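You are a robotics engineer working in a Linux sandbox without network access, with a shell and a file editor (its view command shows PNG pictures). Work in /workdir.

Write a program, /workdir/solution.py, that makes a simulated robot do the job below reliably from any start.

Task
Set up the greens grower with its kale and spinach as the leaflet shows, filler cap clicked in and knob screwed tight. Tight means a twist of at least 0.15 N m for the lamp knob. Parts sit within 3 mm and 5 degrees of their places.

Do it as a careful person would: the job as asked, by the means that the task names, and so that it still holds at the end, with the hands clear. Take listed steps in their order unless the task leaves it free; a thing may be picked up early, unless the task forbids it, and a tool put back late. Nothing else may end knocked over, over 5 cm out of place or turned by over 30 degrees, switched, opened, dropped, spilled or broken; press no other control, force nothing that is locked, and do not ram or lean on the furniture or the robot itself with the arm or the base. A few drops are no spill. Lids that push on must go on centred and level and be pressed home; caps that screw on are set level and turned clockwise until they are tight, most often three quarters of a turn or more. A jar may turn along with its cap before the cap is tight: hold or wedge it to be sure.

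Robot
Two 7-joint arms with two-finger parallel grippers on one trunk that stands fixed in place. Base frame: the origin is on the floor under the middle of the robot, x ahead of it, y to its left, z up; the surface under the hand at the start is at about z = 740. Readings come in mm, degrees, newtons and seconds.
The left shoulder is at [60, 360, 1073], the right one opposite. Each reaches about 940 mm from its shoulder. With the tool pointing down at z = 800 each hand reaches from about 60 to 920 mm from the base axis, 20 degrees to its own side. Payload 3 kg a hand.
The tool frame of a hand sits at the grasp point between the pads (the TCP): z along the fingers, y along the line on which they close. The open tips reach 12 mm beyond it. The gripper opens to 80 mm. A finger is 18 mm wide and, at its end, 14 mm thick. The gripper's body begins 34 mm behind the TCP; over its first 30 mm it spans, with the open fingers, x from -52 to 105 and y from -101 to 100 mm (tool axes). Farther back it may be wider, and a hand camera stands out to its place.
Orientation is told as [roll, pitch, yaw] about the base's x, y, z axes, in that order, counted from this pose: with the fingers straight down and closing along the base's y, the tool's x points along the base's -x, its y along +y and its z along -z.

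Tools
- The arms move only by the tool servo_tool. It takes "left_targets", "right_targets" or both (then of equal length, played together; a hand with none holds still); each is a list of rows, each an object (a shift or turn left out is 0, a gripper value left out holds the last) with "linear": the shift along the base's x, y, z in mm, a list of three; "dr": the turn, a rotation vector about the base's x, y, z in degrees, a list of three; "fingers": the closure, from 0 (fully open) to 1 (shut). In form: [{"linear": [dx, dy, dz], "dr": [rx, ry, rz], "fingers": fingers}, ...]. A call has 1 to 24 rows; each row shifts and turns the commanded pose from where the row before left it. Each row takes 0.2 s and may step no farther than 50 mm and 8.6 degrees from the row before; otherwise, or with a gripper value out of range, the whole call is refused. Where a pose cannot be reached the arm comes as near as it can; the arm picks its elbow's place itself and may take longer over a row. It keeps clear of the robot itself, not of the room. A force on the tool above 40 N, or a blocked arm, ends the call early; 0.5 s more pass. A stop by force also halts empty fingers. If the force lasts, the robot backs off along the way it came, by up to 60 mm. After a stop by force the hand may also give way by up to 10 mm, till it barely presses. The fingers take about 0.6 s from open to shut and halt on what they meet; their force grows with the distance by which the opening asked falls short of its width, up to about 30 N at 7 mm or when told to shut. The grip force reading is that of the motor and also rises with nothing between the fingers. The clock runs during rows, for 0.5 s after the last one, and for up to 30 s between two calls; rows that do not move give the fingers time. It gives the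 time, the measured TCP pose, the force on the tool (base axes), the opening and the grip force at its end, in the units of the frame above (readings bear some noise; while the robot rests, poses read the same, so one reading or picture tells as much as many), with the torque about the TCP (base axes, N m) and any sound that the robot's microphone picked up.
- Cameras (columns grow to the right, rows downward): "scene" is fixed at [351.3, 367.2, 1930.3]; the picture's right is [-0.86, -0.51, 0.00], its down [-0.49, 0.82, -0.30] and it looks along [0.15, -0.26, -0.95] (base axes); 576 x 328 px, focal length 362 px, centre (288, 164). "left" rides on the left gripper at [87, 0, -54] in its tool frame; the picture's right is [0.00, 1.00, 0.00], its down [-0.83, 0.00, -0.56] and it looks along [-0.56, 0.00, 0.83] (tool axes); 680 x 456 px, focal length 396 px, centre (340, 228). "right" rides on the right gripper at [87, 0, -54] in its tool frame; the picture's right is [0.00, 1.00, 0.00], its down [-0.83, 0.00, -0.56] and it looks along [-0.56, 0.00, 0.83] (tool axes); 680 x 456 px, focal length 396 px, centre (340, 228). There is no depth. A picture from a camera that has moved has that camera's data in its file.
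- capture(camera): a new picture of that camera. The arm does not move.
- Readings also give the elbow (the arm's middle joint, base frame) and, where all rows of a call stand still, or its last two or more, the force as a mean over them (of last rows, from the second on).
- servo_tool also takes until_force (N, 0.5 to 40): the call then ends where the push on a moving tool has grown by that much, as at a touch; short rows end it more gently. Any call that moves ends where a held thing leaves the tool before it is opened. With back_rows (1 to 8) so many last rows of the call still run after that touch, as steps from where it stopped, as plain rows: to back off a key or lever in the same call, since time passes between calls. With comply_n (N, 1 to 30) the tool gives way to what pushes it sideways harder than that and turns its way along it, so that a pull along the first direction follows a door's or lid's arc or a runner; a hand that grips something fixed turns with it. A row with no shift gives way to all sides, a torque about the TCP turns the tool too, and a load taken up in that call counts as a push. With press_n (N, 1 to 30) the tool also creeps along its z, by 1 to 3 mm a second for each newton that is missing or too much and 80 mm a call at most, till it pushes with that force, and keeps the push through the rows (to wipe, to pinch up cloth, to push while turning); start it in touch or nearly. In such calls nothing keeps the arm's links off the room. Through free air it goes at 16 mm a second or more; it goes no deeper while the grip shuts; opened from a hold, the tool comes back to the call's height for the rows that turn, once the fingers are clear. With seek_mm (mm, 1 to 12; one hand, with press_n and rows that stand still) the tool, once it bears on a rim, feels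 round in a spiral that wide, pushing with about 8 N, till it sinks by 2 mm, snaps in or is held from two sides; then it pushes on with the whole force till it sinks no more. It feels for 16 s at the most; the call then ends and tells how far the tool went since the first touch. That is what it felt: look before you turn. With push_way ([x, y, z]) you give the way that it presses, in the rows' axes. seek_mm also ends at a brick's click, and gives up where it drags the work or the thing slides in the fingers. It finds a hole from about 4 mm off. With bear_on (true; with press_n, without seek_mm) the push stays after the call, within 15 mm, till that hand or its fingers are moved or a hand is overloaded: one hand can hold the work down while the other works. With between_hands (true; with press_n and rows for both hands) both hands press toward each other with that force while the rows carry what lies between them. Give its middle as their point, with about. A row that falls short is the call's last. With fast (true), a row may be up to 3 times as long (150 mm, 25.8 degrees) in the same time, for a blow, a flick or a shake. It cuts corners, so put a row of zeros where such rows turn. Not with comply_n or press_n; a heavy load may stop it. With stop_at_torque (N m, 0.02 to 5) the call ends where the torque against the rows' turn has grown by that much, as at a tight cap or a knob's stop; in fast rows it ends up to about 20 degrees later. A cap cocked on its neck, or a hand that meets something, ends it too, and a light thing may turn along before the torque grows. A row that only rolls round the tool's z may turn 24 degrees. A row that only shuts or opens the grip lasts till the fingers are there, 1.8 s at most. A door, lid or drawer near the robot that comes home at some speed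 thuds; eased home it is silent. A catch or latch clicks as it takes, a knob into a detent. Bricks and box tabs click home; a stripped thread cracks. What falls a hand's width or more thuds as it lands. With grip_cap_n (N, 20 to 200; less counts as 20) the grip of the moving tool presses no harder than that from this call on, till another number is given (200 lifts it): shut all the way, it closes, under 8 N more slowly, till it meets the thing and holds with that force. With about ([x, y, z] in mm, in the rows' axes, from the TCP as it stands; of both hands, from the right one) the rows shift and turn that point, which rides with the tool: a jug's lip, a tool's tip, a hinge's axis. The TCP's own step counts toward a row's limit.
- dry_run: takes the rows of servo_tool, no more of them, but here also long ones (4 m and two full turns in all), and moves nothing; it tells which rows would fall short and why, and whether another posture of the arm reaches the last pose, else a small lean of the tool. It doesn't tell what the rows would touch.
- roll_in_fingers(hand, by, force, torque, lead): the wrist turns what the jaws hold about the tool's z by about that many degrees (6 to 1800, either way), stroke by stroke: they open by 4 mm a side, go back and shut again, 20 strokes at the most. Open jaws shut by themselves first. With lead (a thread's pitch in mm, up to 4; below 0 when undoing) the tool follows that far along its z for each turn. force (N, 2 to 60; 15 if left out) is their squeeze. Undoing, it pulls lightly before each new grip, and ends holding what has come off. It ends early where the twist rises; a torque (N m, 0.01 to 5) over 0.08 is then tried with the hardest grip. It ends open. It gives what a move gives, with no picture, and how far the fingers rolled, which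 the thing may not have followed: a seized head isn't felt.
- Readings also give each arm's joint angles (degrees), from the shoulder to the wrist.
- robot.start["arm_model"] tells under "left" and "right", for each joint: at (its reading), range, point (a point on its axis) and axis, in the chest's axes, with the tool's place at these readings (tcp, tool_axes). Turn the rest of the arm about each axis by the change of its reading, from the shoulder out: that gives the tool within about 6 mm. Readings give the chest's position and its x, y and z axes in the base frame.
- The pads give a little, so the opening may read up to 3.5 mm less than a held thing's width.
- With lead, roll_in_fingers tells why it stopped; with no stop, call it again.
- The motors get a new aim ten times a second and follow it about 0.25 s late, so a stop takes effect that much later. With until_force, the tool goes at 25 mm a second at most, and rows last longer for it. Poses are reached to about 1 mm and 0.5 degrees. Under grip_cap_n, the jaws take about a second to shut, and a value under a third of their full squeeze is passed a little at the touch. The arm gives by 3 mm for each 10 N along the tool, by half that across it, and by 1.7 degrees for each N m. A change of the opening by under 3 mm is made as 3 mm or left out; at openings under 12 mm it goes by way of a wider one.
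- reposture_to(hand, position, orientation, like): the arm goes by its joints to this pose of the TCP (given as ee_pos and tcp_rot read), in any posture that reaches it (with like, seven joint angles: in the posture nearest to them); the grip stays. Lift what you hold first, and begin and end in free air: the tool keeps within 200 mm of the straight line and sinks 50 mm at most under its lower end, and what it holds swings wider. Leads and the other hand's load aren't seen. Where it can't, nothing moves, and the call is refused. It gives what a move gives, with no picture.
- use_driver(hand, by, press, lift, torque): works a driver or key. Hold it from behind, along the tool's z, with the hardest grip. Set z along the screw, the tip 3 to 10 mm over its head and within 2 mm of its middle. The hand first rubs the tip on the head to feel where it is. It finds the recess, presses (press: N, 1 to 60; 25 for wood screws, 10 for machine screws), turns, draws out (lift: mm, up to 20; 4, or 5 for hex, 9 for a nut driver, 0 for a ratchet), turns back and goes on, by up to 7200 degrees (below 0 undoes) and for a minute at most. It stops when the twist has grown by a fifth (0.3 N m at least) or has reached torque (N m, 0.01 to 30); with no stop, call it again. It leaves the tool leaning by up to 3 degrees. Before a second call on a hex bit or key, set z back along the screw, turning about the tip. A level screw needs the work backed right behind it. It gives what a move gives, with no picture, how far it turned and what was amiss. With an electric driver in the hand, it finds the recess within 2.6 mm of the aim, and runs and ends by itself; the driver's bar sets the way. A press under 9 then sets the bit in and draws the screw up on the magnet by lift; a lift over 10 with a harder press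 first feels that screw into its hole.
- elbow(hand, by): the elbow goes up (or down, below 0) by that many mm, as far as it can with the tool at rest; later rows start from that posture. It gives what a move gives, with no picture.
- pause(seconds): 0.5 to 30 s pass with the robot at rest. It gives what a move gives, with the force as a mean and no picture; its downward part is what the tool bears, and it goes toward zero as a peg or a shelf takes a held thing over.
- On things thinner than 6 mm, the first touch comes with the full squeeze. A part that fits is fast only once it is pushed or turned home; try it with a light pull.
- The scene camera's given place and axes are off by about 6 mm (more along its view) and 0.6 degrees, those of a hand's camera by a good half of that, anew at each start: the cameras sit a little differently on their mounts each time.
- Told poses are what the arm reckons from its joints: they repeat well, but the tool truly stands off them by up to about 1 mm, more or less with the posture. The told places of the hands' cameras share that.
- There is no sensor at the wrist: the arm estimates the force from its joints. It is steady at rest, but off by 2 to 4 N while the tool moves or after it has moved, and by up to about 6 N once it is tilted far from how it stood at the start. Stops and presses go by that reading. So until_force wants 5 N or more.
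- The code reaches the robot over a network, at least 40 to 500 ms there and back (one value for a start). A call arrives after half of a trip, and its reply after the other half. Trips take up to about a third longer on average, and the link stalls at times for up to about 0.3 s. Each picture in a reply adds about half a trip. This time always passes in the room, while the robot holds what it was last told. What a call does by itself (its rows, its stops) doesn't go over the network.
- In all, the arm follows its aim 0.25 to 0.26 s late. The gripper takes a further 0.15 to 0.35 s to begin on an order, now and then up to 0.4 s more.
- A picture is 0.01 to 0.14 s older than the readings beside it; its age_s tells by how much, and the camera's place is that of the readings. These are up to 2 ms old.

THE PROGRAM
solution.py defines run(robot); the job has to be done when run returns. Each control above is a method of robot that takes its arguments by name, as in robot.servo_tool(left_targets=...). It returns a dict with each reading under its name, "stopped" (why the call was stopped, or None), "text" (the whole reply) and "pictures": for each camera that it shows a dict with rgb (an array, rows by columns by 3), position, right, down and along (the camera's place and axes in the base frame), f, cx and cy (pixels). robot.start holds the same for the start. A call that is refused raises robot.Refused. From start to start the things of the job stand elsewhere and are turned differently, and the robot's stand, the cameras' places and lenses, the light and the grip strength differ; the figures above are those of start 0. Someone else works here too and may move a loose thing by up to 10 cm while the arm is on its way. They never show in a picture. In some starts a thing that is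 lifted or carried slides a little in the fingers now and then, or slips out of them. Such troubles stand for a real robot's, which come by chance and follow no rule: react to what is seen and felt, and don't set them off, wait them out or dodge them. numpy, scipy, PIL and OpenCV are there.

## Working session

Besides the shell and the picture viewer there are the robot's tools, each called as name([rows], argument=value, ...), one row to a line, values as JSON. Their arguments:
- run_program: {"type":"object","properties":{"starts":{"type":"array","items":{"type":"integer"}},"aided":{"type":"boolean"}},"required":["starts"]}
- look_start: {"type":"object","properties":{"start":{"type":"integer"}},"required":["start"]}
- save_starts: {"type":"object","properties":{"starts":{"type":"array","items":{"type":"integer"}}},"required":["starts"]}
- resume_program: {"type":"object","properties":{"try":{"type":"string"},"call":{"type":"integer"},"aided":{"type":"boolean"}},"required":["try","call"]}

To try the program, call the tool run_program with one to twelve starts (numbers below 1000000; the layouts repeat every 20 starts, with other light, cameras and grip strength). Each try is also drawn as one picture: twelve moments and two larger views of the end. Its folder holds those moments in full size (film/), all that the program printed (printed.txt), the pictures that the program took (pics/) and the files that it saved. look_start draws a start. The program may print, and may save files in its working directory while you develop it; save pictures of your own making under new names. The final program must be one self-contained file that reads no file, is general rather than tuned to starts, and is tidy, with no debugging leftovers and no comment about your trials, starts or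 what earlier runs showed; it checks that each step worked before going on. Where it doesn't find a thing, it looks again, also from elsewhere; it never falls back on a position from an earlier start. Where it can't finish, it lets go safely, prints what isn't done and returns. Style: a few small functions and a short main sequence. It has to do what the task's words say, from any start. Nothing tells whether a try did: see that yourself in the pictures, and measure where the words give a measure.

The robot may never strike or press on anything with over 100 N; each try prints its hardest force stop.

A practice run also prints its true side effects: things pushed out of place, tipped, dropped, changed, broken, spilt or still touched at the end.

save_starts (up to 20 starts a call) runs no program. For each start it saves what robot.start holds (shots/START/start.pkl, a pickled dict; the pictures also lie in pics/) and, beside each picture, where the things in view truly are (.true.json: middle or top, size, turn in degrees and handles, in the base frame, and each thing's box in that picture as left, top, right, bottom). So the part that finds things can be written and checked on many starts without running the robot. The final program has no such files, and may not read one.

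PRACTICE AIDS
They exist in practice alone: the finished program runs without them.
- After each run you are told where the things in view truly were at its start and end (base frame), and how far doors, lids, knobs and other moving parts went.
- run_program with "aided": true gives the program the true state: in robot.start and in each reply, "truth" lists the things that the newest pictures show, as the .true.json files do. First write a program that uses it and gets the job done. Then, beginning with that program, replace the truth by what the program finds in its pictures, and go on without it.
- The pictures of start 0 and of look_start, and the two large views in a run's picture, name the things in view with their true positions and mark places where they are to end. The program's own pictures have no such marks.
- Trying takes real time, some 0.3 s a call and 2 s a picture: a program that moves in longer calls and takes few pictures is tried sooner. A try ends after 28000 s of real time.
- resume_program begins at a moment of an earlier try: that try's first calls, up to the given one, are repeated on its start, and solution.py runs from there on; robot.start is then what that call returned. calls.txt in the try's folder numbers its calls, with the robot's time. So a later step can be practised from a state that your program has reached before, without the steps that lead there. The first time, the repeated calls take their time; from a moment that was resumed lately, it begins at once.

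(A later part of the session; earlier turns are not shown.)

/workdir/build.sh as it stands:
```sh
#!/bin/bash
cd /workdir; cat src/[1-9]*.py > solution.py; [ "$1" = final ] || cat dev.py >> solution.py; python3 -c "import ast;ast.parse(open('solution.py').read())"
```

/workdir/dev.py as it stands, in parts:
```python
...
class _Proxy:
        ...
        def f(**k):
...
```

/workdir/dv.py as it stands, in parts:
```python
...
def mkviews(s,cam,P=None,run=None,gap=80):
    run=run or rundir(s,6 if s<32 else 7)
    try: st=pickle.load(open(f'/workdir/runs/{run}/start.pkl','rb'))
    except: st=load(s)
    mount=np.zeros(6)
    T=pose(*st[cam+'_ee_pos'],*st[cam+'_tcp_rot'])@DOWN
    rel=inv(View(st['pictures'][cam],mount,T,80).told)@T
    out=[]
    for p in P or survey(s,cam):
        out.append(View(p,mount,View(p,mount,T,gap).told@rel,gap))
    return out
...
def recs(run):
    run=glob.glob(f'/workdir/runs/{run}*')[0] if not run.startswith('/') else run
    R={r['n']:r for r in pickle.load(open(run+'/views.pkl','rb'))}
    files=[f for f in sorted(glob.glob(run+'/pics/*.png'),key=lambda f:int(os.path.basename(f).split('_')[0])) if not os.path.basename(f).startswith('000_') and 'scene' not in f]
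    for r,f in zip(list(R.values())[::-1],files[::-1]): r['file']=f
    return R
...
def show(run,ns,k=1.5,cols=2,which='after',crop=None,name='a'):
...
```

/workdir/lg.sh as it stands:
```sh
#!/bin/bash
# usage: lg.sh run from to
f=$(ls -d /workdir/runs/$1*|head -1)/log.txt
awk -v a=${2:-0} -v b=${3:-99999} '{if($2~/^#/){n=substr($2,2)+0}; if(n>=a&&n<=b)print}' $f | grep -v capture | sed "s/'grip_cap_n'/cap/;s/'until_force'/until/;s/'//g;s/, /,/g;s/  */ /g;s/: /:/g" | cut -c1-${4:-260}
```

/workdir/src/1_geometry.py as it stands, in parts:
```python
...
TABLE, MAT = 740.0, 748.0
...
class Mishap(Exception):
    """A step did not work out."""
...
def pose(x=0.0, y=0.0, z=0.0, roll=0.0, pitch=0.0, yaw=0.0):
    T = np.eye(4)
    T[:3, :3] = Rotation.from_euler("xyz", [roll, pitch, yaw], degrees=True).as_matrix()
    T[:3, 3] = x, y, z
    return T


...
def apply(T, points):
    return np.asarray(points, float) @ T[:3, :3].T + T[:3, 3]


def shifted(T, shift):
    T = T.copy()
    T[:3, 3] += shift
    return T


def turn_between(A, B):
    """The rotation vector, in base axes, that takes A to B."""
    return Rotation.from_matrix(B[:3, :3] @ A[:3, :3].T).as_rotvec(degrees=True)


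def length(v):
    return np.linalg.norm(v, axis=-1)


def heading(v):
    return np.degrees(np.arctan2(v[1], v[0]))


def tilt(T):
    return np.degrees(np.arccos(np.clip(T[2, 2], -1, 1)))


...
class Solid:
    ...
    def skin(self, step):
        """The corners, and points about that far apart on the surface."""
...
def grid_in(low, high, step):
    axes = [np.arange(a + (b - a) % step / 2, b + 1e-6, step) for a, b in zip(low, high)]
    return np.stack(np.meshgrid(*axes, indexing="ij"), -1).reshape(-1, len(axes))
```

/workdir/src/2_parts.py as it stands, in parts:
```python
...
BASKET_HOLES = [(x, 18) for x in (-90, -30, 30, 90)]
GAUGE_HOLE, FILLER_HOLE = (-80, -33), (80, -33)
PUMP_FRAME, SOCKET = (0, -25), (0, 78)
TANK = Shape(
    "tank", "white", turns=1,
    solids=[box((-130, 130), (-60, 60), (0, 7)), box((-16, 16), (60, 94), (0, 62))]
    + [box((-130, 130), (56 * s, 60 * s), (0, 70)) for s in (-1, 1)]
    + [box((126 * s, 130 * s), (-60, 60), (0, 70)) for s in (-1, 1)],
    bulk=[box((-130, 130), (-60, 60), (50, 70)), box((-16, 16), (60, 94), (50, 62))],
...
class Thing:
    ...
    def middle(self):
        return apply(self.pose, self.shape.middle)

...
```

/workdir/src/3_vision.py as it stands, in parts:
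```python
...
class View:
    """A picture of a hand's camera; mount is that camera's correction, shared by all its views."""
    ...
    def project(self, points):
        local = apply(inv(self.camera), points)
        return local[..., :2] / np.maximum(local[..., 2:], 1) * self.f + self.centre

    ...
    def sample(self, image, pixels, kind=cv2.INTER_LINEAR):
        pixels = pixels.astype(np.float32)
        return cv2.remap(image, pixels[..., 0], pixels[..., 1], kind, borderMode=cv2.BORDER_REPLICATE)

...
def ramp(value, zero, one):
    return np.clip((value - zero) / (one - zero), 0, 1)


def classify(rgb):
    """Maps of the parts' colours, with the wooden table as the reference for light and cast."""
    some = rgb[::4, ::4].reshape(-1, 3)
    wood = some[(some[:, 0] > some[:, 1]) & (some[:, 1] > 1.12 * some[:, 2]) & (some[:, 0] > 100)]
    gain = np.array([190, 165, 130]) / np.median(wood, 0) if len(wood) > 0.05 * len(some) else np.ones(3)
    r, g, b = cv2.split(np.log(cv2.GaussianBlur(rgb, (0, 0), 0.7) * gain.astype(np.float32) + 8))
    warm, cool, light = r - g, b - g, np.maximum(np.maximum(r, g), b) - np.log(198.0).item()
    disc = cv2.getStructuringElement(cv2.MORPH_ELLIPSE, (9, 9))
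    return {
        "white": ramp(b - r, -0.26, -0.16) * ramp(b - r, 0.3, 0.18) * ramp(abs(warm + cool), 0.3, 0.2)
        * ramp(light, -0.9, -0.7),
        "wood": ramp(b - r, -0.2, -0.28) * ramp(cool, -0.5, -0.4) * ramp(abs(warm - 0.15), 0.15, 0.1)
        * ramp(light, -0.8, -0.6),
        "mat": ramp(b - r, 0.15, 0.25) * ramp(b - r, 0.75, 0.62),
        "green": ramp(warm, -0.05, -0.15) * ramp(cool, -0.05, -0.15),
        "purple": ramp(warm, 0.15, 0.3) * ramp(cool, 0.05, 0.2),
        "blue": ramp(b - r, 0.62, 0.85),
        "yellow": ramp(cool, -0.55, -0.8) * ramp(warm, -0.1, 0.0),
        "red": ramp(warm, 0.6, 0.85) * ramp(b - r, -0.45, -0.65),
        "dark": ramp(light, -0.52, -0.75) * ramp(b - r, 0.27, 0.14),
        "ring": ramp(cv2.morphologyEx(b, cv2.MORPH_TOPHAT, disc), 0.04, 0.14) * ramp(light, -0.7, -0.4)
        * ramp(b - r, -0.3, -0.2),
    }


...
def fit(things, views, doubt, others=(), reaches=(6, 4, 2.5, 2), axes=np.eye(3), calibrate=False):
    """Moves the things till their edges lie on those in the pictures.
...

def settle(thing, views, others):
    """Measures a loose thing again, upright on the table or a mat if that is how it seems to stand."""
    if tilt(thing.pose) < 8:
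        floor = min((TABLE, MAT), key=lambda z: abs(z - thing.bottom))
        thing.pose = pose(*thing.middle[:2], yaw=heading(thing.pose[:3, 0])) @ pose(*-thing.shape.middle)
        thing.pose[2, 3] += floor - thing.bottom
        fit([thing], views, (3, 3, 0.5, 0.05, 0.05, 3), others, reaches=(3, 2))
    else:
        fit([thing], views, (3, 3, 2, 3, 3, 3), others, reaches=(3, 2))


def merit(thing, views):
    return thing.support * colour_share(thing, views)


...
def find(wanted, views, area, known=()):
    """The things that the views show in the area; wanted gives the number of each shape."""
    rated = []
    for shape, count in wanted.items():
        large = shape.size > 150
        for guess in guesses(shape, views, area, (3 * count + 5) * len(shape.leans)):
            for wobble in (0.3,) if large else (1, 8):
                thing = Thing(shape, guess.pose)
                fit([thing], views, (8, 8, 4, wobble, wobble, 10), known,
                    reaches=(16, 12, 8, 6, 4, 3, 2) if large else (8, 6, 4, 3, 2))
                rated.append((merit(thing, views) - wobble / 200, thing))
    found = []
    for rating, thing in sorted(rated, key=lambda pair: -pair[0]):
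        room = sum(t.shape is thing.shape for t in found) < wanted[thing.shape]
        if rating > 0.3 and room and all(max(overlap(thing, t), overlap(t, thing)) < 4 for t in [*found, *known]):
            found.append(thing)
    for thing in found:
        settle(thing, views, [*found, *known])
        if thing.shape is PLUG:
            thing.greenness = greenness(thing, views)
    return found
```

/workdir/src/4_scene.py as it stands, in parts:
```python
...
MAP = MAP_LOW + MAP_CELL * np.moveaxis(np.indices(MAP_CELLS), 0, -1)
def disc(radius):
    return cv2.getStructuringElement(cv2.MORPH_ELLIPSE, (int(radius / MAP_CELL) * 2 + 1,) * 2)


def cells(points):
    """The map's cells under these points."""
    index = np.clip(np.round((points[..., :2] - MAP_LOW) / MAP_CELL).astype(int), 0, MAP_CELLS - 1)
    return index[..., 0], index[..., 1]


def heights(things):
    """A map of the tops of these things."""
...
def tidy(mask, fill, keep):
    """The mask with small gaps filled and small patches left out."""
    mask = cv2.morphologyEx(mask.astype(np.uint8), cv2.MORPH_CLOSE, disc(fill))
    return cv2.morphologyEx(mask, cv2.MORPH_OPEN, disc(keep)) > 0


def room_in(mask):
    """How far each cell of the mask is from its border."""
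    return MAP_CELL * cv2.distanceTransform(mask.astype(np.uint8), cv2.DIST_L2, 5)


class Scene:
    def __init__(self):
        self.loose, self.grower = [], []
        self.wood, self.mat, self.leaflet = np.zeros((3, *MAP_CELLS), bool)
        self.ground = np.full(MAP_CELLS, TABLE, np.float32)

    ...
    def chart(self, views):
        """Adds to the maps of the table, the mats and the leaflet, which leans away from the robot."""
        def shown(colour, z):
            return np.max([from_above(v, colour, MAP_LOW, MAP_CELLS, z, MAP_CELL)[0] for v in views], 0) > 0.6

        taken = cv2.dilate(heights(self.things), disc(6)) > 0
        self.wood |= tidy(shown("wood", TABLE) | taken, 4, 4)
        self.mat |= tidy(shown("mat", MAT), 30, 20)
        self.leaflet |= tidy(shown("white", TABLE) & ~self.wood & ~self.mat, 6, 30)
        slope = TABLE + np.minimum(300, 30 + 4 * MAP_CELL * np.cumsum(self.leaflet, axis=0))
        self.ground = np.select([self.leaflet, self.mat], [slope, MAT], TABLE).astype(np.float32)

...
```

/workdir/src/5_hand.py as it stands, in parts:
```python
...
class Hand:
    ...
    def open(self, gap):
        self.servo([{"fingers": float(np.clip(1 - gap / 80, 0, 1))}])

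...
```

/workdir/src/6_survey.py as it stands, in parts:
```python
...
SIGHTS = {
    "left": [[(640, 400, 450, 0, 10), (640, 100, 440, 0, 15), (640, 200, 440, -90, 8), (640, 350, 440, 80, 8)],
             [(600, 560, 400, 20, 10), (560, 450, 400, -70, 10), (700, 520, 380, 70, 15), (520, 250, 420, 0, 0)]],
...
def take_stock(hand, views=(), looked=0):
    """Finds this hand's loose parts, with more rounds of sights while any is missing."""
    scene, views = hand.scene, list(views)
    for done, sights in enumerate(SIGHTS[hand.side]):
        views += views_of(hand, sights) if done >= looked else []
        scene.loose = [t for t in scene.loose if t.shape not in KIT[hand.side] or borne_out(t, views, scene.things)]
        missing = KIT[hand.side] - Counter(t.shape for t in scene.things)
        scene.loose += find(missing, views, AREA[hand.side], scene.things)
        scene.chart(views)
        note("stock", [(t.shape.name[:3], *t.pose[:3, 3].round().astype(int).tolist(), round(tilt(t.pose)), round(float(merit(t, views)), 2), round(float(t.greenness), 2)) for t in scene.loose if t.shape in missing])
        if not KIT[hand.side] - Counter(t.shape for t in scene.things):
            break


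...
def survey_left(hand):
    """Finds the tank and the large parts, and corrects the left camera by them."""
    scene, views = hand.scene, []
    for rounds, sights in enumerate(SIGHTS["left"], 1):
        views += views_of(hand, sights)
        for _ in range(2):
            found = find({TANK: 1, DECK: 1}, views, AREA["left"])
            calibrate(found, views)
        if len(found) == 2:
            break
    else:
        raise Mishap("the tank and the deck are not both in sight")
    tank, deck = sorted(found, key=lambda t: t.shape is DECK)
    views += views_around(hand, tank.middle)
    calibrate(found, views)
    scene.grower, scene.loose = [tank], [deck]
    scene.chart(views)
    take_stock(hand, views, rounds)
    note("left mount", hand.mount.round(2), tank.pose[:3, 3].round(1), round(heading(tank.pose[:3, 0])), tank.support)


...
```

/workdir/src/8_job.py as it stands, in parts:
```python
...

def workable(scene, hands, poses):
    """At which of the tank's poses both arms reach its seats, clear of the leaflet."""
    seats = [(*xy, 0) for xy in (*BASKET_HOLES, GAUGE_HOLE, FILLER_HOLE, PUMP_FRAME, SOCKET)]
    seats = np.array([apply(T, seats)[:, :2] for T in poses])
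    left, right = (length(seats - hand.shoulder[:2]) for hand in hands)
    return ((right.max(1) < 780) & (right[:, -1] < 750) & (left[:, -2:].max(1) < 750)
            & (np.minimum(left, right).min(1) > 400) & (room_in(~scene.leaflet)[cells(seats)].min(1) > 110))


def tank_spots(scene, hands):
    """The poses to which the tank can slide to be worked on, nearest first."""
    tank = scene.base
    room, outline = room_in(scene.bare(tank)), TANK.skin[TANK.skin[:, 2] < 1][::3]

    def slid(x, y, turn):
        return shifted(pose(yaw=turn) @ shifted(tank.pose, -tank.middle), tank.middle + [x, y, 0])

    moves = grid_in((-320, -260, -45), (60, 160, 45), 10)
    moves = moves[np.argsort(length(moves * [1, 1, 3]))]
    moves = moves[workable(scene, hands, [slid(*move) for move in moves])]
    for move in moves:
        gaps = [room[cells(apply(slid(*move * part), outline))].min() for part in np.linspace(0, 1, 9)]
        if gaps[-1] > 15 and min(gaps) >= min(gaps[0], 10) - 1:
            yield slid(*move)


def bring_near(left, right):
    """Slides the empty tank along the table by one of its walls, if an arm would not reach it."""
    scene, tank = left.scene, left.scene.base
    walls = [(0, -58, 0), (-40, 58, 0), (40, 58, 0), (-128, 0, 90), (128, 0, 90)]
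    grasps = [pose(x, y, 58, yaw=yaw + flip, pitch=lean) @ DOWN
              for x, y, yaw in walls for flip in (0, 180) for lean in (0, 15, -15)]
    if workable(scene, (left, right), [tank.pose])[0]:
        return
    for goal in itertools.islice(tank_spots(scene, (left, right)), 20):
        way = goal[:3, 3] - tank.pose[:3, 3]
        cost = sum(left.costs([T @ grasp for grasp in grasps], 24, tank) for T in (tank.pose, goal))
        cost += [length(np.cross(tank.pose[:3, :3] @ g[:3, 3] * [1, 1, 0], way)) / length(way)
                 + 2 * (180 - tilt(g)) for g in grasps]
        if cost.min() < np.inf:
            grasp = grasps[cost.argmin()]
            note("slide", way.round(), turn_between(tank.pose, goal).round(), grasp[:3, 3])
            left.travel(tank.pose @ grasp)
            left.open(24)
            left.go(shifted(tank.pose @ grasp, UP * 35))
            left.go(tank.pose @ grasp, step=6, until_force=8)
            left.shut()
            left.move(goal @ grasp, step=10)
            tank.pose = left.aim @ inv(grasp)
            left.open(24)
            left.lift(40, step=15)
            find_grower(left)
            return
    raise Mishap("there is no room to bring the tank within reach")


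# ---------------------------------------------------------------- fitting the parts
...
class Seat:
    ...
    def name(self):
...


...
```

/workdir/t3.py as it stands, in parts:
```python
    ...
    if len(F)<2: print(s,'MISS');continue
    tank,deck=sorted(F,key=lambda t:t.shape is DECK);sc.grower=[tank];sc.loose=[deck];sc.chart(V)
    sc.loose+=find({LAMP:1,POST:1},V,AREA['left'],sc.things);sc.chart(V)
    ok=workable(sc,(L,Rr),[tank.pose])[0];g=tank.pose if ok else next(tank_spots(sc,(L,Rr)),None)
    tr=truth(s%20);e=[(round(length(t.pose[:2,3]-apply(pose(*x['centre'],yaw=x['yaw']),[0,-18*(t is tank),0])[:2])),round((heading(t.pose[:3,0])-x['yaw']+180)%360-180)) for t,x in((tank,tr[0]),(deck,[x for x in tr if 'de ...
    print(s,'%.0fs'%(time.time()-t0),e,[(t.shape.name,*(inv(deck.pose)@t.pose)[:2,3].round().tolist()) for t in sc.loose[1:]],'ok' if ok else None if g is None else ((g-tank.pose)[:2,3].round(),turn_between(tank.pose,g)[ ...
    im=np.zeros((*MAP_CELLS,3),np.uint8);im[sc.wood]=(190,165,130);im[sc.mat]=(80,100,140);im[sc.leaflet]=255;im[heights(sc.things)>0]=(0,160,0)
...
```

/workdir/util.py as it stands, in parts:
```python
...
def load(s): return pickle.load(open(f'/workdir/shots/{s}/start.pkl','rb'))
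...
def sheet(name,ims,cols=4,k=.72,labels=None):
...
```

View /workdir/v/a.png

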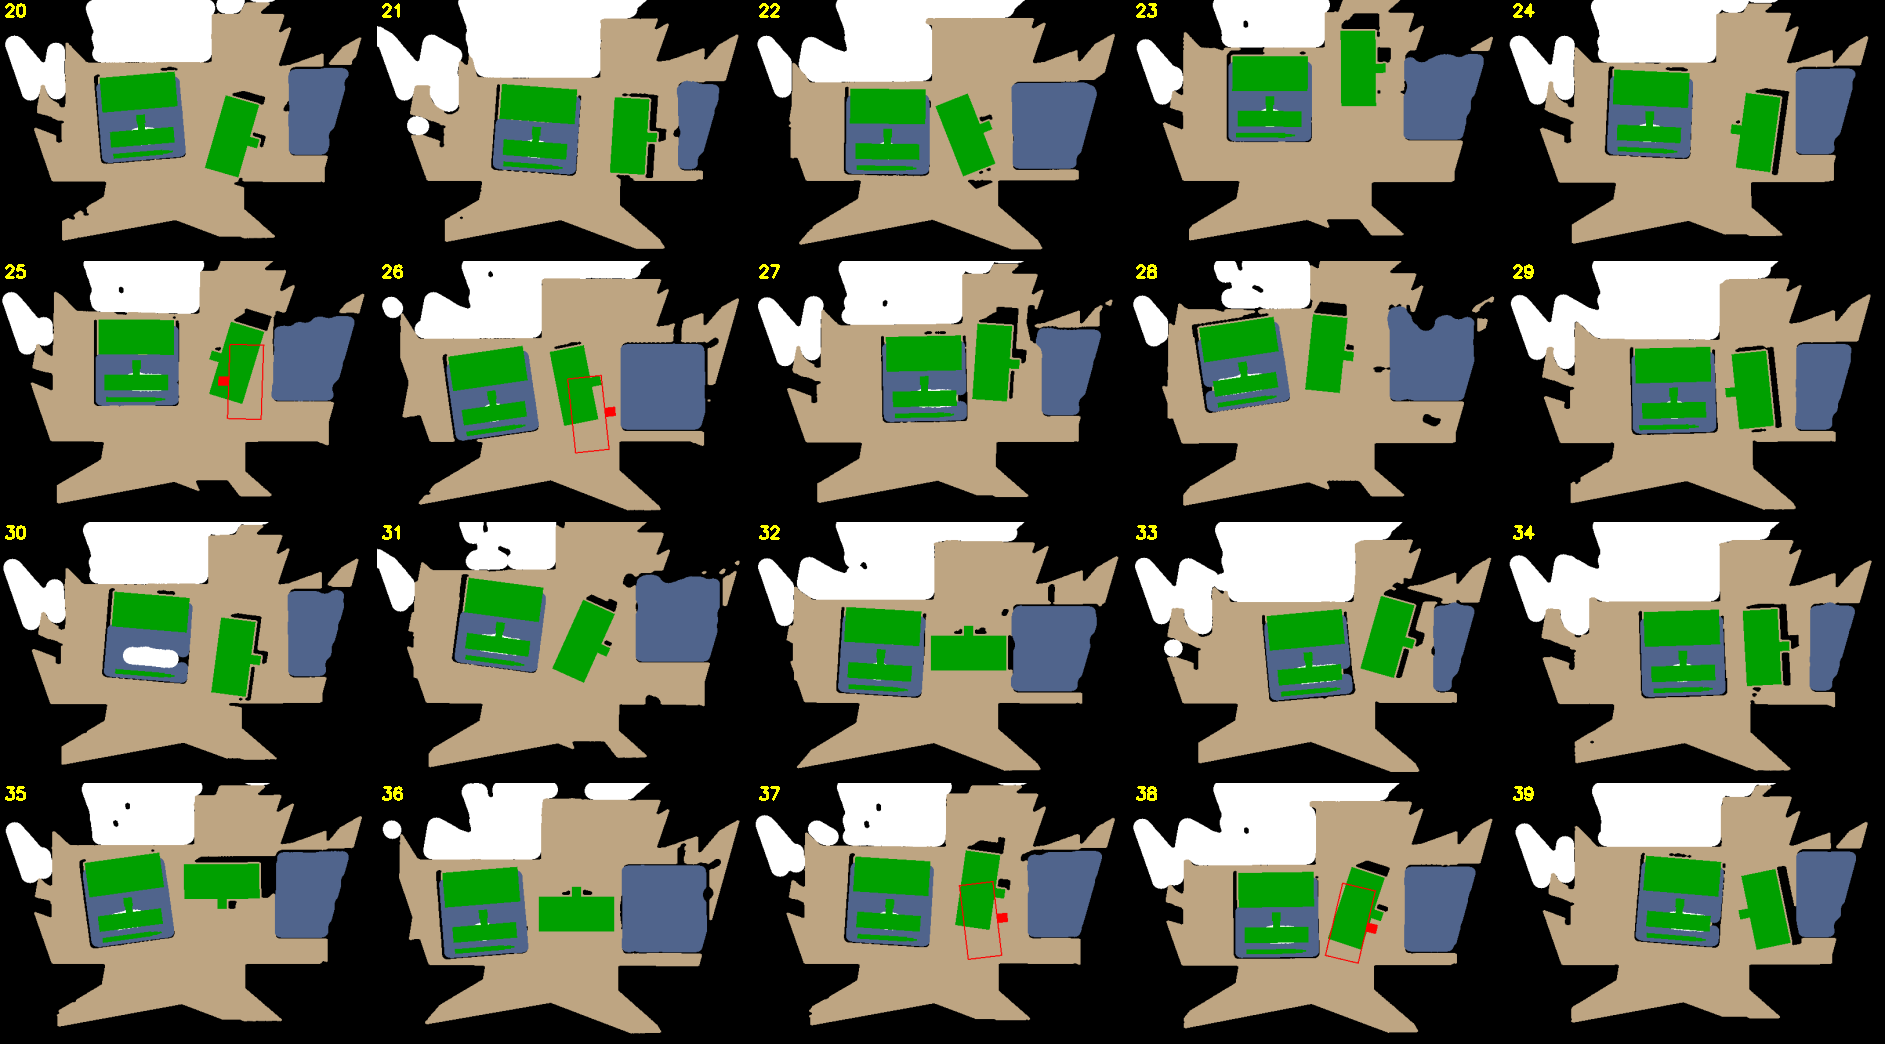

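```bash
cd /workdir; cat > m5.py <<'E'
from dv import *
ims=[]
for s in (0,2,12,16,3,8):
    st=load(s);v=View(st['pictures']['scene'],np.zeros(6),pose(z=5000),80)
    X=np.stack([*np.meshgrid(np.arange(1100,0,-2.5),np.arange(800,-760,-2.5),indexing='ij'),np.full((440,624),740.)],-1)
    im=v.sample(v.rgb,v.project(X)).astype(np.uint8)
    for x in range(100,1100,100): cv2.line(im,(0,int((1100-x)/2.5)),(12,int((1100-x)/2.5)),(255,0,0),1);cv2.putText(im,str(x),(14,int((1100-x)/2.5)+4),0,.35,(255,0,0),1)
    cv2.line(im,(320,425),(320,440),(255,0,0),1)
    ims.append(im)
sheet('a',ims,3,1,[0,2,12,16,3,8])
E
python3 m5.py
```

```text
(no output)
```

View /workdir/v/a.png

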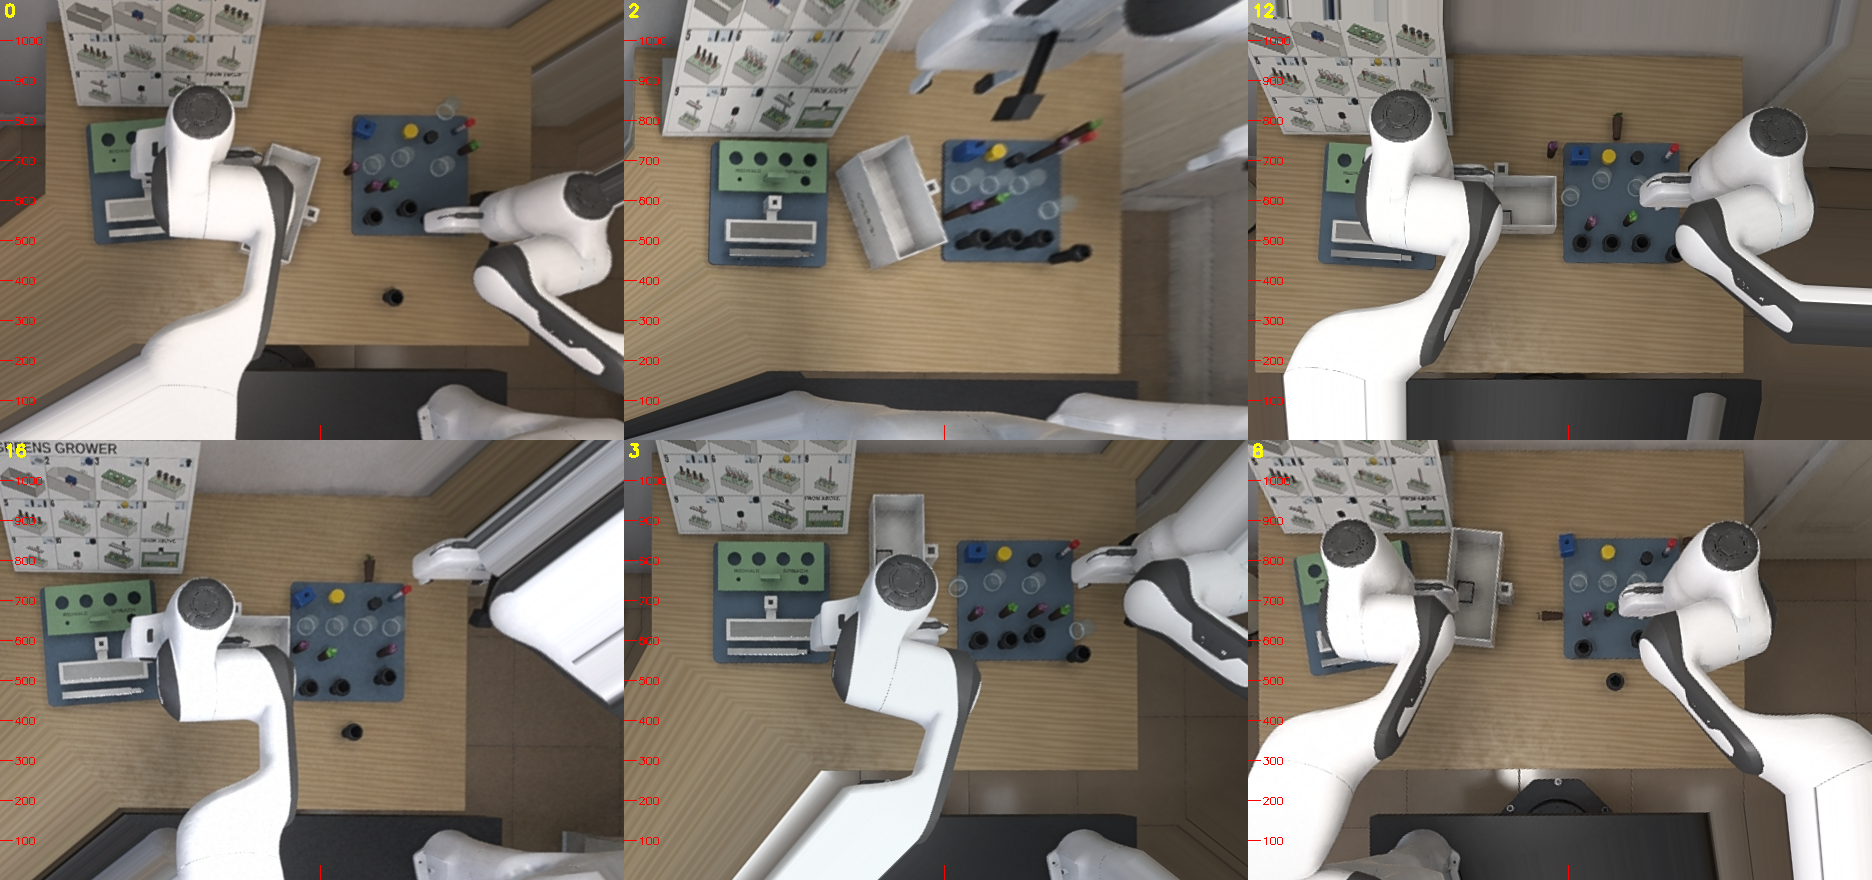

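```bash
cd /workdir; cat > ed.py <<'E'
def sub(path,*pairs):
    path='/workdir/src/'+path if '/' not in path else path
    s=open(path).read()
    for a,b in pairs:
        if isinstance(a,tuple):
            i=s.index(a[0]);j=s.index(a[1],i) if a[1] else len(s);s=s[:i]+b+s[j:]
        else:
            assert s.count(a)==1,(path,a,s.count(a));s=s.replace(a,b)
    open(path,'w').write(s)
E
python3 - <<'E'
from ed import sub
sub('3_vision.py',("        * ramp(light, -0.8, -0.6),","        * ramp(light, -0.5, -0.35),"),
 (("def settle(","def merit("),'''def centre(thing, views, others):
    """Finds where along its length a long thing fits best."""
    along = np.eye(3)[np.ptp(thing.shape.corners, axis=0).argmax()]
    tries = [Thing(thing.shape, thing.pose @ pose(*along * by)) for by in (0, -12, 12, -24, 24)]
    for one in tries:
        fit([one], views, (6, 6, 2, 0.3, 0.3, 3), others, reaches=(8, 6, 4, 3, 2))
    thing.pose = max(tries, key=lambda one: one.support).pose


def settle(thing, views, others):
    """Measures a loose thing again, upright on the table or a mat if that is how it seems to stand."""
    if tilt(thing.pose) < 8:
        floor = min((TABLE, MAT), key=lambda z: abs(z - thing.bottom))
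        thing.pose = pose(*thing.middle[:2], yaw=heading(thing.pose[:3, 0])) @ pose(*-thing.shape.middle)
        thing.pose[2, 3] += floor - thing.bottom
        fit([thing], views, (3, 3, 0.5, 0.05, 0.05, 3), others, reaches=(3, 2))
    else:
        fit([thing], views, (3, 3, 2, 3, 3, 3), others, reaches=(3, 2))


'''),
 ("    for thing in found:\n        settle(","    for thing in found:\n        if thing.shape.size > 150:\n            centre(thing, views, [t for t in [*found, *known] if t is not thing])\n        settle("))
sub('4_scene.py',("self.wood, self.mat, self.leaflet = np.zeros((3,","self.wood, self.mat, self.white, self.leaflet = np.zeros((4,"),
 (("        taken = cv2.dilate","        slope ="),'''        self.wood |= tidy(shown("wood", TABLE) | (heights(self.things) > 0), 16, 4)
        self.mat |= tidy(shown("mat", MAT), 30, 20)
        self.white |= shown("white", TABLE)
        taken = cv2.dilate(heights(self.things), disc(12)) > 0
        self.leaflet = tidy(self.white & ~self.wood & ~self.mat & ~taken, 6, 30)
'''))
sub('6_survey.py',("(640, 200, 440, -90, 8), (640, 350, 440, 80, 8)],","(400, 120, 420, 0, 22),\n              (640, 200, 440, -90, 8), (640, 350, 440, 80, 8)],"),("    scene.chart(views)\n    take_stock(hand, views, rounds)","    take_stock(hand, views, rounds)"))
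sub('8_job.py',(("def workable","def bring_near"),'''def strain(scene, hands, poses):
    """How hard it is for the arms to reach the seats at each of the tank's poses."""
    seats = [(*xy, 0) for xy in (*BASKET_HOLES, GAUGE_HOLE, FILLER_HOLE, PUMP_FRAME, SOCKET)]
    seats = np.array([apply(T, seats)[:, :2] for T in poses])
    left, right = (length(seats - hand.shoulder[:2]) for hand in hands)
    excess = [right.max(1) - 770, right[:, -1] - 745, left[:, -2:].max(1) - 745,
              400 - np.minimum(left[:, -2:].min(1), right.min(1)), 120 - room_in(~scene.leaflet)[cells(seats)].min(1)]
    return [1, 2, 2, 2, 2] @ np.maximum(excess, 0)


def better_spots(scene, hands):
    """The poses to which the tank can slide to be easier to work on, best first."""
    tank = scene.base
    bare, outline = scene.bare(tank), TANK.skin[TANK.skin[:, 2] < 1][::3]
    room = room_in(bare) - room_in(~bare)

    def slid(x, y, turn):
        return shifted(pose(yaw=turn) @ shifted(tank.pose, -tank.middle), tank.middle + [x, y, 0])

    moves = grid_in((-320, -260, -40), (60, 160, 40), 10)
    gain = (strain(scene, hands, [tank.pose]) - strain(scene, hands, [slid(*move) for move in moves])
            - 15 - length(moves * [1, 1, 3]) / 15)
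    for move in moves[np.argsort(-gain)[:(gain > 0).sum()]]:
        gaps = [room[cells(apply(slid(*move * part), outline))].min() for part in np.linspace(0, 1, 9)]
        if min(gaps) >= min(gaps[0], 10) - 2 and gaps[-1] > 8:
            yield slid(*move)


'''),("    if workable(scene, (left, right), [tank.pose])[0]:\n        return\n",""),("tank_spots(","better_spots("),
 ('            return\n    raise Mishap("there is no room to bring the tank within reach")\n','            return\n'))
s=open('t3.py').read()
s=s.replace("ok=workable(sc,(L,Rr),[tank.pose])[0];g=tank.pose if ok else next(tank_spots(sc,(L,Rr)),None)","g=next(better_spots(sc,(L,Rr)),None);ok=g is None")
s=s.replace("'ok' if ok else None if g is None else ((g-tank.pose)[:2,3].round(),turn_between(tank.pose,g)[2].round())","strain(sc,(L,Rr),[tank.pose]).round(),'' if ok else ((g-tank.pose)[:2,3].round(),turn_between(tank.pose,g)[2].round(),strain(sc,(L,Rr),[g]).round())")
s=s.replace("sc.chart(V)\n    g=","sc.chart(V);sc.wood|=(MAP[...,0]>290)&(MAP[...,0]<460)&(abs(MAP[...,1]-100)<400)\n    g=").replace("(t.shape.name,*","(t.shape.name[0],*")
open('t3.py','w').write(s)
E
./build.sh; python3 t3.py 22 23 25 26 27 28 29 > o1.txt 2>&1 & python3 t3.py 31 32 35 36 37 38 39 > o2.txt 2>&1; wait; cat o1.txt o2.txt | sed 's/np.float64//g;s/array//g;s/\.0//g'
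```

```text
22 10s [(1, 1), (2, 0)] [('p', -105, -213), ('l', -0, -93)] [54.] (([-40., -40.]), (0), ([0.]))
23 11s [(1, 0), (1, 0)] [('l', -0, -93), ('p', -105, -213)] [595.] (([-216.,  -41.]), (20), ([0.]))
25 10s [(0, 0), (2, 0)] [('l', -0, -93), ('p', -105, -214)] [242.] (([-77., -31.]), (10), ([0.]))
26 10s [(1, 0), (1, 0)] [('p', -105, -213), ('l', -0, -93)] [136.] (([-97., -60.]), (-10), ([0.]))
27 10s [(1, 0), (0, 0)] [('l', -0, -93), ('p', -105, -213)] [113.] (([-103.,   -0.]), (10), ([0.]))
28 9s [(0, 0), (0, 0)] [('l', -0, -93), ('p', -105, -213)] [422.] (([-147., -111.]), (-10), ([0.]))
29 11s [(0, 0), (0, 0)] [('l', -0, -93), ('p', -105, -213)] [0.] 
31 11s [(2, 0), (2, -1)] [('l', -0, -93), ('p', -105, -213)] [81.] (([-57., -41.]), (-10), ([0.]))
32 14s [(1, 0), (0, 0)] [('l', -1, -94), ('p', -105, -214)] [151.] (([-188.,   28.]), (-30), ([90.]))
35 10s [(2, 0), (2, 0)] [('l', -0, -94), ('p', -105, -213)] [106.] (([-120.,   -7.]), (10), ([0.]))
36 12s [(0, 0), (2, 0)] [('l', -1, -93), ('p', -107, -214)] [258.] (([-130.,   -3.]), (10), ([10.]))
37 11s [(1, 0), (1, 0)] [('l', -0, -93), ('p', -105, -213)] [90.] (([-123.,    0.]), (10), ([0.]))
38 10s [(1, 0), (2, 0)] [('p', -105, -213), ('l', -0, -93)] [29.] (([-30., -10.]), (0), ([0.]))
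39 10s [(1, 0), (2, 0)] [('l', -0, -93), ('p', -105, -213)] [0.] 
```

run_program(starts=[41,43,44])

```text
start 41: the program ran to its end; ended at 351 s after 165 calls; force stops 0; side effects: none; picture: runs/011_start41/film.png
truly, at the start (base frame, mm): grower tank middle [570.0, 8.0, 775.0], turned 177.0 degrees; water pump middle [726.0, -159.0, 771.0], turned -93.0 degrees; planting deck middle [679.0, 343.0, 765.0], turned -94.0 degrees; net basket middle [493.0, -182.0, 774.0], turned -90.0 degrees; kale plug middle [544.0, -315.0, 773.0], turned 11.0 degrees; clear dome middle [641.0, -182.0, 767.0], turned -90.0 degrees; net basket middle [493.0, -254.0, 774.0], turned -90.0 degrees; kale plug middle [578.0, -133.0, 765.0], turned -118.0 degrees; clear dome middle [641.0, -254.0, 767.0], turned -90.0 degrees; net basket middle [493.0, -326.0, 774.0], turned -90.0 degrees; spinach plug middle [494.0, -462.0, 751.0], turned 157.0 degrees; clear dome middle [641.0, -326.0, 767.0], turned -90.0 degrees; net basket middle [412.0, -252.0, 766.0], turned 133.0 degrees; spinach plug middle [567.0, -254.0, 773.0], turned -90.0 degrees; clear dome middle [599.0, -397.0, 767.0], turned 57.0 degrees; water gauge middle [713.0, -398.0, 784.0], turned -90.0 degrees
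truly, at the end (base frame, mm): grower tank middle [570.0, 8.0, 775.0], turned 177.0 degrees; water pump middle [573.0, 50.0, 770.0], turned -3.0 degrees; planting deck middle [679.0, 343.0, 765.0], turned -94.0 degrees; net basket middle [493.0, -182.0, 774.0], turned -90.0 degrees; kale plug middle [544.0, -315.0, 773.0], turned 11.0 degrees; clear dome middle [641.0, -182.0, 767.0], turned -90.0 degrees; net basket middle [493.0, -254.0, 774.0], turned -90.0 degrees; kale plug middle [578.0, -133.0, 765.0], turned -118.0 degrees; clear dome middle [641.0, -254.0, 767.0], turned -90.0 degrees; net basket middle [493.0, -326.0, 774.0], turned -90.0 degrees; spinach plug middle [494.0, -462.0, 751.0], turned 157.0 degrees; clear dome middle [641.0, -326.0, 767.0], turned -90.0 degrees; net basket middle [412.0, -252.0, 766.0], turned 133.0 degrees; spinach plug middle [567.0, -254.0, 773.0], turned -90.0 degrees; clear dome middle [599.0, -397.0, 767.0], turned 57.0 degrees; water gauge middle [713.0, -398.0, 784.0], turned -90.0 degrees
EXC Mishap('the deck is not where it was')

start 43: the program ran to its end; ended at 92 s after 37 calls; force stops 0; side effects: none; picture: runs/011_start43/film.png
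truly, at the start (base frame, mm): grower tank middle [803.0, 97.0, 775.0], turned -179.0 degrees; water pump middle [813.0, -82.0, 771.0], turned -90.0 degrees; planting deck middle [784.0, 420.0, 765.0], turned -90.0 degrees; net basket middle [593.0, -82.0, 774.0], turned -90.0 degrees; kale plug middle [667.0, -226.0, 773.0], turned -90.0 degrees; clear dome middle [734.0, -38.0, 766.0], turned -59.0 degrees; net basket middle [593.0, -154.0, 774.0], turned -90.0 degrees; kale plug middle [659.0, -76.0, 773.0], turned -30.0 degrees; clear dome middle [748.0, -130.0, 767.0], turned 127.0 degrees; net basket middle [609.0, -219.0, 774.0], turned 98.0 degrees; spinach plug middle [660.0, -278.0, 773.0], turned 48.0 degrees; clear dome middle [741.0, -226.0, 767.0], turned -90.0 degrees; net basket middle [560.0, -326.0, 774.0], turned 19.0 degrees; spinach plug middle [667.0, -154.0, 773.0], turned -90.0 degrees; clear dome middle [628.0, -347.0, 764.0], turned -108.0 degrees; water gauge middle [813.0, -298.0, 784.0], turned -90.0 degrees
truly, at the end (base frame, mm): grower tank middle [869.0, 65.0, 775.0], turned 180.0 degrees; water pump middle [813.0, -82.0, 771.0], turned -90.0 degrees; planting deck middle [784.0, 420.0, 765.0], turned -90.0 degrees; net basket middle [593.0, -82.0, 774.0], turned -90.0 degrees; kale plug middle [667.0, -226.0, 773.0], turned -90.0 degrees; clear dome middle [734.0, -38.0, 766.0], turned -59.0 degrees; net basket middle [593.0, -154.0, 774.0], turned -90.0 degrees; kale plug middle [659.0, -76.0, 773.0], turned -30.0 degrees; clear dome middle [748.0, -130.0, 767.0], turned 127.0 degrees; net basket middle [609.0, -219.0, 774.0], turned 98.0 degrees; spinach plug middle [660.0, -278.0, 773.0], turned 48.0 degrees; clear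 dome middle [741.0, -226.0, 767.0], turned -90.0 degrees; net basket middle [560.0, -326.0, 774.0], turned 19.0 degrees; spinach plug middle [667.0, -154.0, 773.0], turned -90.0 degrees; clear dome middle [628.0, -347.0, 764.0], turned -108.0 degrees; water gauge middle [813.0, -298.0, 784.0], turned -90.0 degrees
EXC Mishap('the grower is not in sight')

start 44: the program ran to its end; ended at 309 s after 164 calls; force stops 0; side effects: none; picture: runs/011_start44/film.png
truly, at the start (base frame, mm): grower tank middle [584.0, 53.0, 775.0], turned -8.0 degrees; water pump middle [763.0, -132.0, 771.0], turned -90.0 degrees; planting deck middle [733.0, 404.0, 765.0], turned -93.0 degrees; net basket middle [543.0, -132.0, 774.0], turned -90.0 degrees; kale plug middle [637.0, -135.0, 773.0], turned -55.0 degrees; clear dome middle [691.0, -132.0, 767.0], turned -90.0 degrees; net basket middle [543.0, -204.0, 774.0], turned -90.0 degrees; kale plug middle [624.0, -198.0, 773.0], turned -137.0 degrees; clear dome middle [691.0, -204.0, 767.0], turned -90.0 degrees; net basket middle [542.0, -296.0, 774.0], turned -116.0 degrees; spinach plug middle [626.0, -379.0, 773.0], turned -104.0 degrees; clear dome middle [691.0, -276.0, 767.0], turned -90.0 degrees; net basket middle [508.0, -375.0, 774.0], turned 156.0 degrees; spinach plug middle [639.0, -320.0, 773.0], turned -115.0 degrees; clear dome middle [686.0, -379.0, 767.0], turned -59.0 degrees; water gauge middle [763.0, -348.0, 784.0], turned -90.0 degrees
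truly, at the end (base frame, mm): grower tank middle [584.0, 53.0, 775.0], turned -8.0 degrees; water pump middle [579.0, 11.0, 770.0], turned -8.0 degrees; planting deck middle [733.0, 404.0, 765.0], turned -93.0 degrees; net basket middle [543.0, -132.0, 774.0], turned -90.0 degrees; kale plug middle [637.0, -135.0, 773.0], turned -55.0 degrees; clear dome middle [691.0, -132.0, 767.0], turned -90.0 degrees; net basket middle [543.0, -204.0, 774.0], turned -90.0 degrees; kale plug middle [624.0, -198.0, 773.0], turned -136.0 degrees; clear dome middle [691.0, -204.0, 767.0], turned -90.0 degrees; net basket middle [542.0, -296.0, 774.0], turned -115.0 degrees; spinach plug middle [626.0, -379.0, 773.0], turned -104.0 degrees; clear dome middle [691.0, -276.0, 767.0], turned -90.0 degrees; net basket middle [508.0, -375.0, 774.0], turned 156.0 degrees; spinach plug middle [639.0, -320.0, 773.0], turned -115.0 degrees; clear dome middle [686.0, -379.0, 767.0], turned -59.0 degrees; water gauge middle [763.0, -348.0, 784.0], turned -90.0 degrees
EXC Mishap('the deck is not where it was')
```

```bash
cd /workdir; ./lg.sh 011_start41 0 70 230 | grep -v '#' | head -20; echo; ./lg.sh 011_start43 0 99 200 | tail -32 | grep -v '^ '| head -24;  python3 -c "
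from dv import *
R=recs('011_start41');n=[n for n,r in R.items() if any(f['name']=='deck' for f in r['fits'])][0]
show('011_start41',[n],1)"
```

```text
40 stock [(lam,585,348,747,0,0.71,0.0),(pos,473,461,760,90,0.86,0.0)]
40 left mount [ 2.61 -1.88 -0.29 0.01 0.43 -0.07] [570. 25.2 737.2] 177 0.9540785498489426
84 stock [(dom,640,-254,747,0,0.97,0.0),(bas,411,-252,740,0,0.96,0.0),(dom,640,-326,748,0,0.95,0.0),(dom,640,-182,747,0,0.98,0.0),(fil,712,-254,747,0,0.82,0.0),(dom,640,-254,747,0,0.97,0.0),(bas,411,-252,740,0,0.0,0.0),(kno,723,-3
84 right mount [ 2.37 -0.48 0.91 0.24 -0.14 0.05] [570.2 26. 737.9] 0.9782863849765259
84 plan pump [7]
103 fit pump [38] d [ 0.17 0.76 -0.32] [-0. -0. 0.1] sup 1.00
115 fit pump [45] d [-0.61 0.1 0.67] [-0. 1.3 -0.1] sup 0.99
115 fit tank [45] d [-0.02 0.16 -0.3 ] [-0. 0. -0.1] sup 1.00
117 fit pump [47] d [-0.48 0.58 0.65] [-0.2 1. 0.1] sup 1.00
117 fit tank [47] d [-0.02 -0.3 -0.02] [ 0. -0. 0.] sup 1.00
122 insert pump [0.31 0.4 6.4 ]
126 sought pump [ 0.51 -1.4 0.5 ]
130 fit pump [55] d [ 0.47 -0.9 0.52] [-1.5 0.2 0.1] sup 0.95
144 fit tank [59,61] d [-0.1 -0.76 -0.44] [-0. 0. 0.1] sup 0.98
144 plan deck [14]
153 fit deck [65] d [0.43 0.45 0.26] [ 0. -0. -0.1] sup 0.99
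153 MISHAP the deck is not where it was

42 left mount [-2.58 0.89 -1.02 -0.12 -0.11 -0.07] [802.6 113.7 739.7] -180 0.9490101979604079
42 slide [-197. -50. 0.] [ -0. 0. -10.] [128. 0. 58.]
50 #18 repos l {} [674.4,112.7,919.6] [0.0,0.1,-89.5] F [-0.3,0.8,0.3] g 80.0 0.0 
52 #19 servo l {n:1,d:[0,0,0],f:0.7} [674.4,112.8,919.9] [0.0,0.0,-89.4] F [-0.6,0.6,0.5] g 24.2 0.0 
53 #20 servo l {n:3,d:[0.0,0.0,-87.3]} [674.9,112.0,832.5] [0.1,0.0,-89.4] F [-0.1,2.0,0.4] g 24.2 0.1 
56 #21 servo l {until:8,n:6,d:[0.0,0.0,-35.0]} [674.8,112.0,797.4] [0.0,0.0,-89.4] F [0.6,-0.5,0.4] g 24.2 0.1 
57 #22 servo l {cap:200,n:2,d:[0,0,0],f:1.0} [674.7,112.0,797.5] [0.0,0.0,-89.4] F [0.6,-0.3,0.0] g 0.0 25.4 
62 #23 servo l {n:20,d:[-195.3,-28.0,0.0]} [478.8,85.0,798.2] [0.3,0.0,-99.3] F [-0.4,0.6,0.3] g 0.0 26.1 
64 #24 servo l {n:1,d:[0,0,0],f:0.7} [478.9,85.0,798.2] [0.3,0.0,-99.3] F [-0.5,0.5,0.3] g 24.1 0.0 
66 #25 servo l {n:3,d:[0.0,0.0,40.0]} [477.9,84.6,837.6] [0.2,0.0,-99.4] F [0.2,0.5,0.3] g 24.1 0.1 
67 #26 servo l {n:1,d:[0,0,0],f:0.0} [478.1,84.6,837.9] [0.3,0.0,-99.3] F [0.2,0.5,0.3] g 80.0 0.0 
69 #27 servo l {n:3,d:[0.0,0.0,82.3]} [478.1,84.6,919.9] [0.2,0.0,-99.3] F [-0.4,0.8,-0.5] g 80.0 0.1 
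73 #28 repos l {} [529.6,12.1,965.0] [0.2,0.1,25.1] F [-0.4,-0.9,0.2] g 80.0 0.0 
78 #30 repos l {} [595.6,126.9,965.0] [-0.2,0.1,-84.8] F [-0.6,-0.2,0.6] g 80.0 0.0 
78 fit tank [29,31] d [2.69 2.4 0.04] [-0. 0. 1.2] sup 0.07
81 #32 repos l {} [520.5,93.9,1085.4] [0.0,10.1,-30.0] F [1.0,0.2,-0.5] g 80.0 0.1 
85 #34 repos l {} [540.8,-28.2,1063.8] [0.0,8.1,50.3] F [0.1,0.8,-0.8] g 80.0 0.1 
91 #36 repos l {} [636.0,137.6,1064.5] [0.0,7.9,-110.0] F [-0.7,0.1,0.8] g 80.0 0.1 
91 Traceback (most recent call last):
<run_path>.Mishap:the grower is not in sight
```

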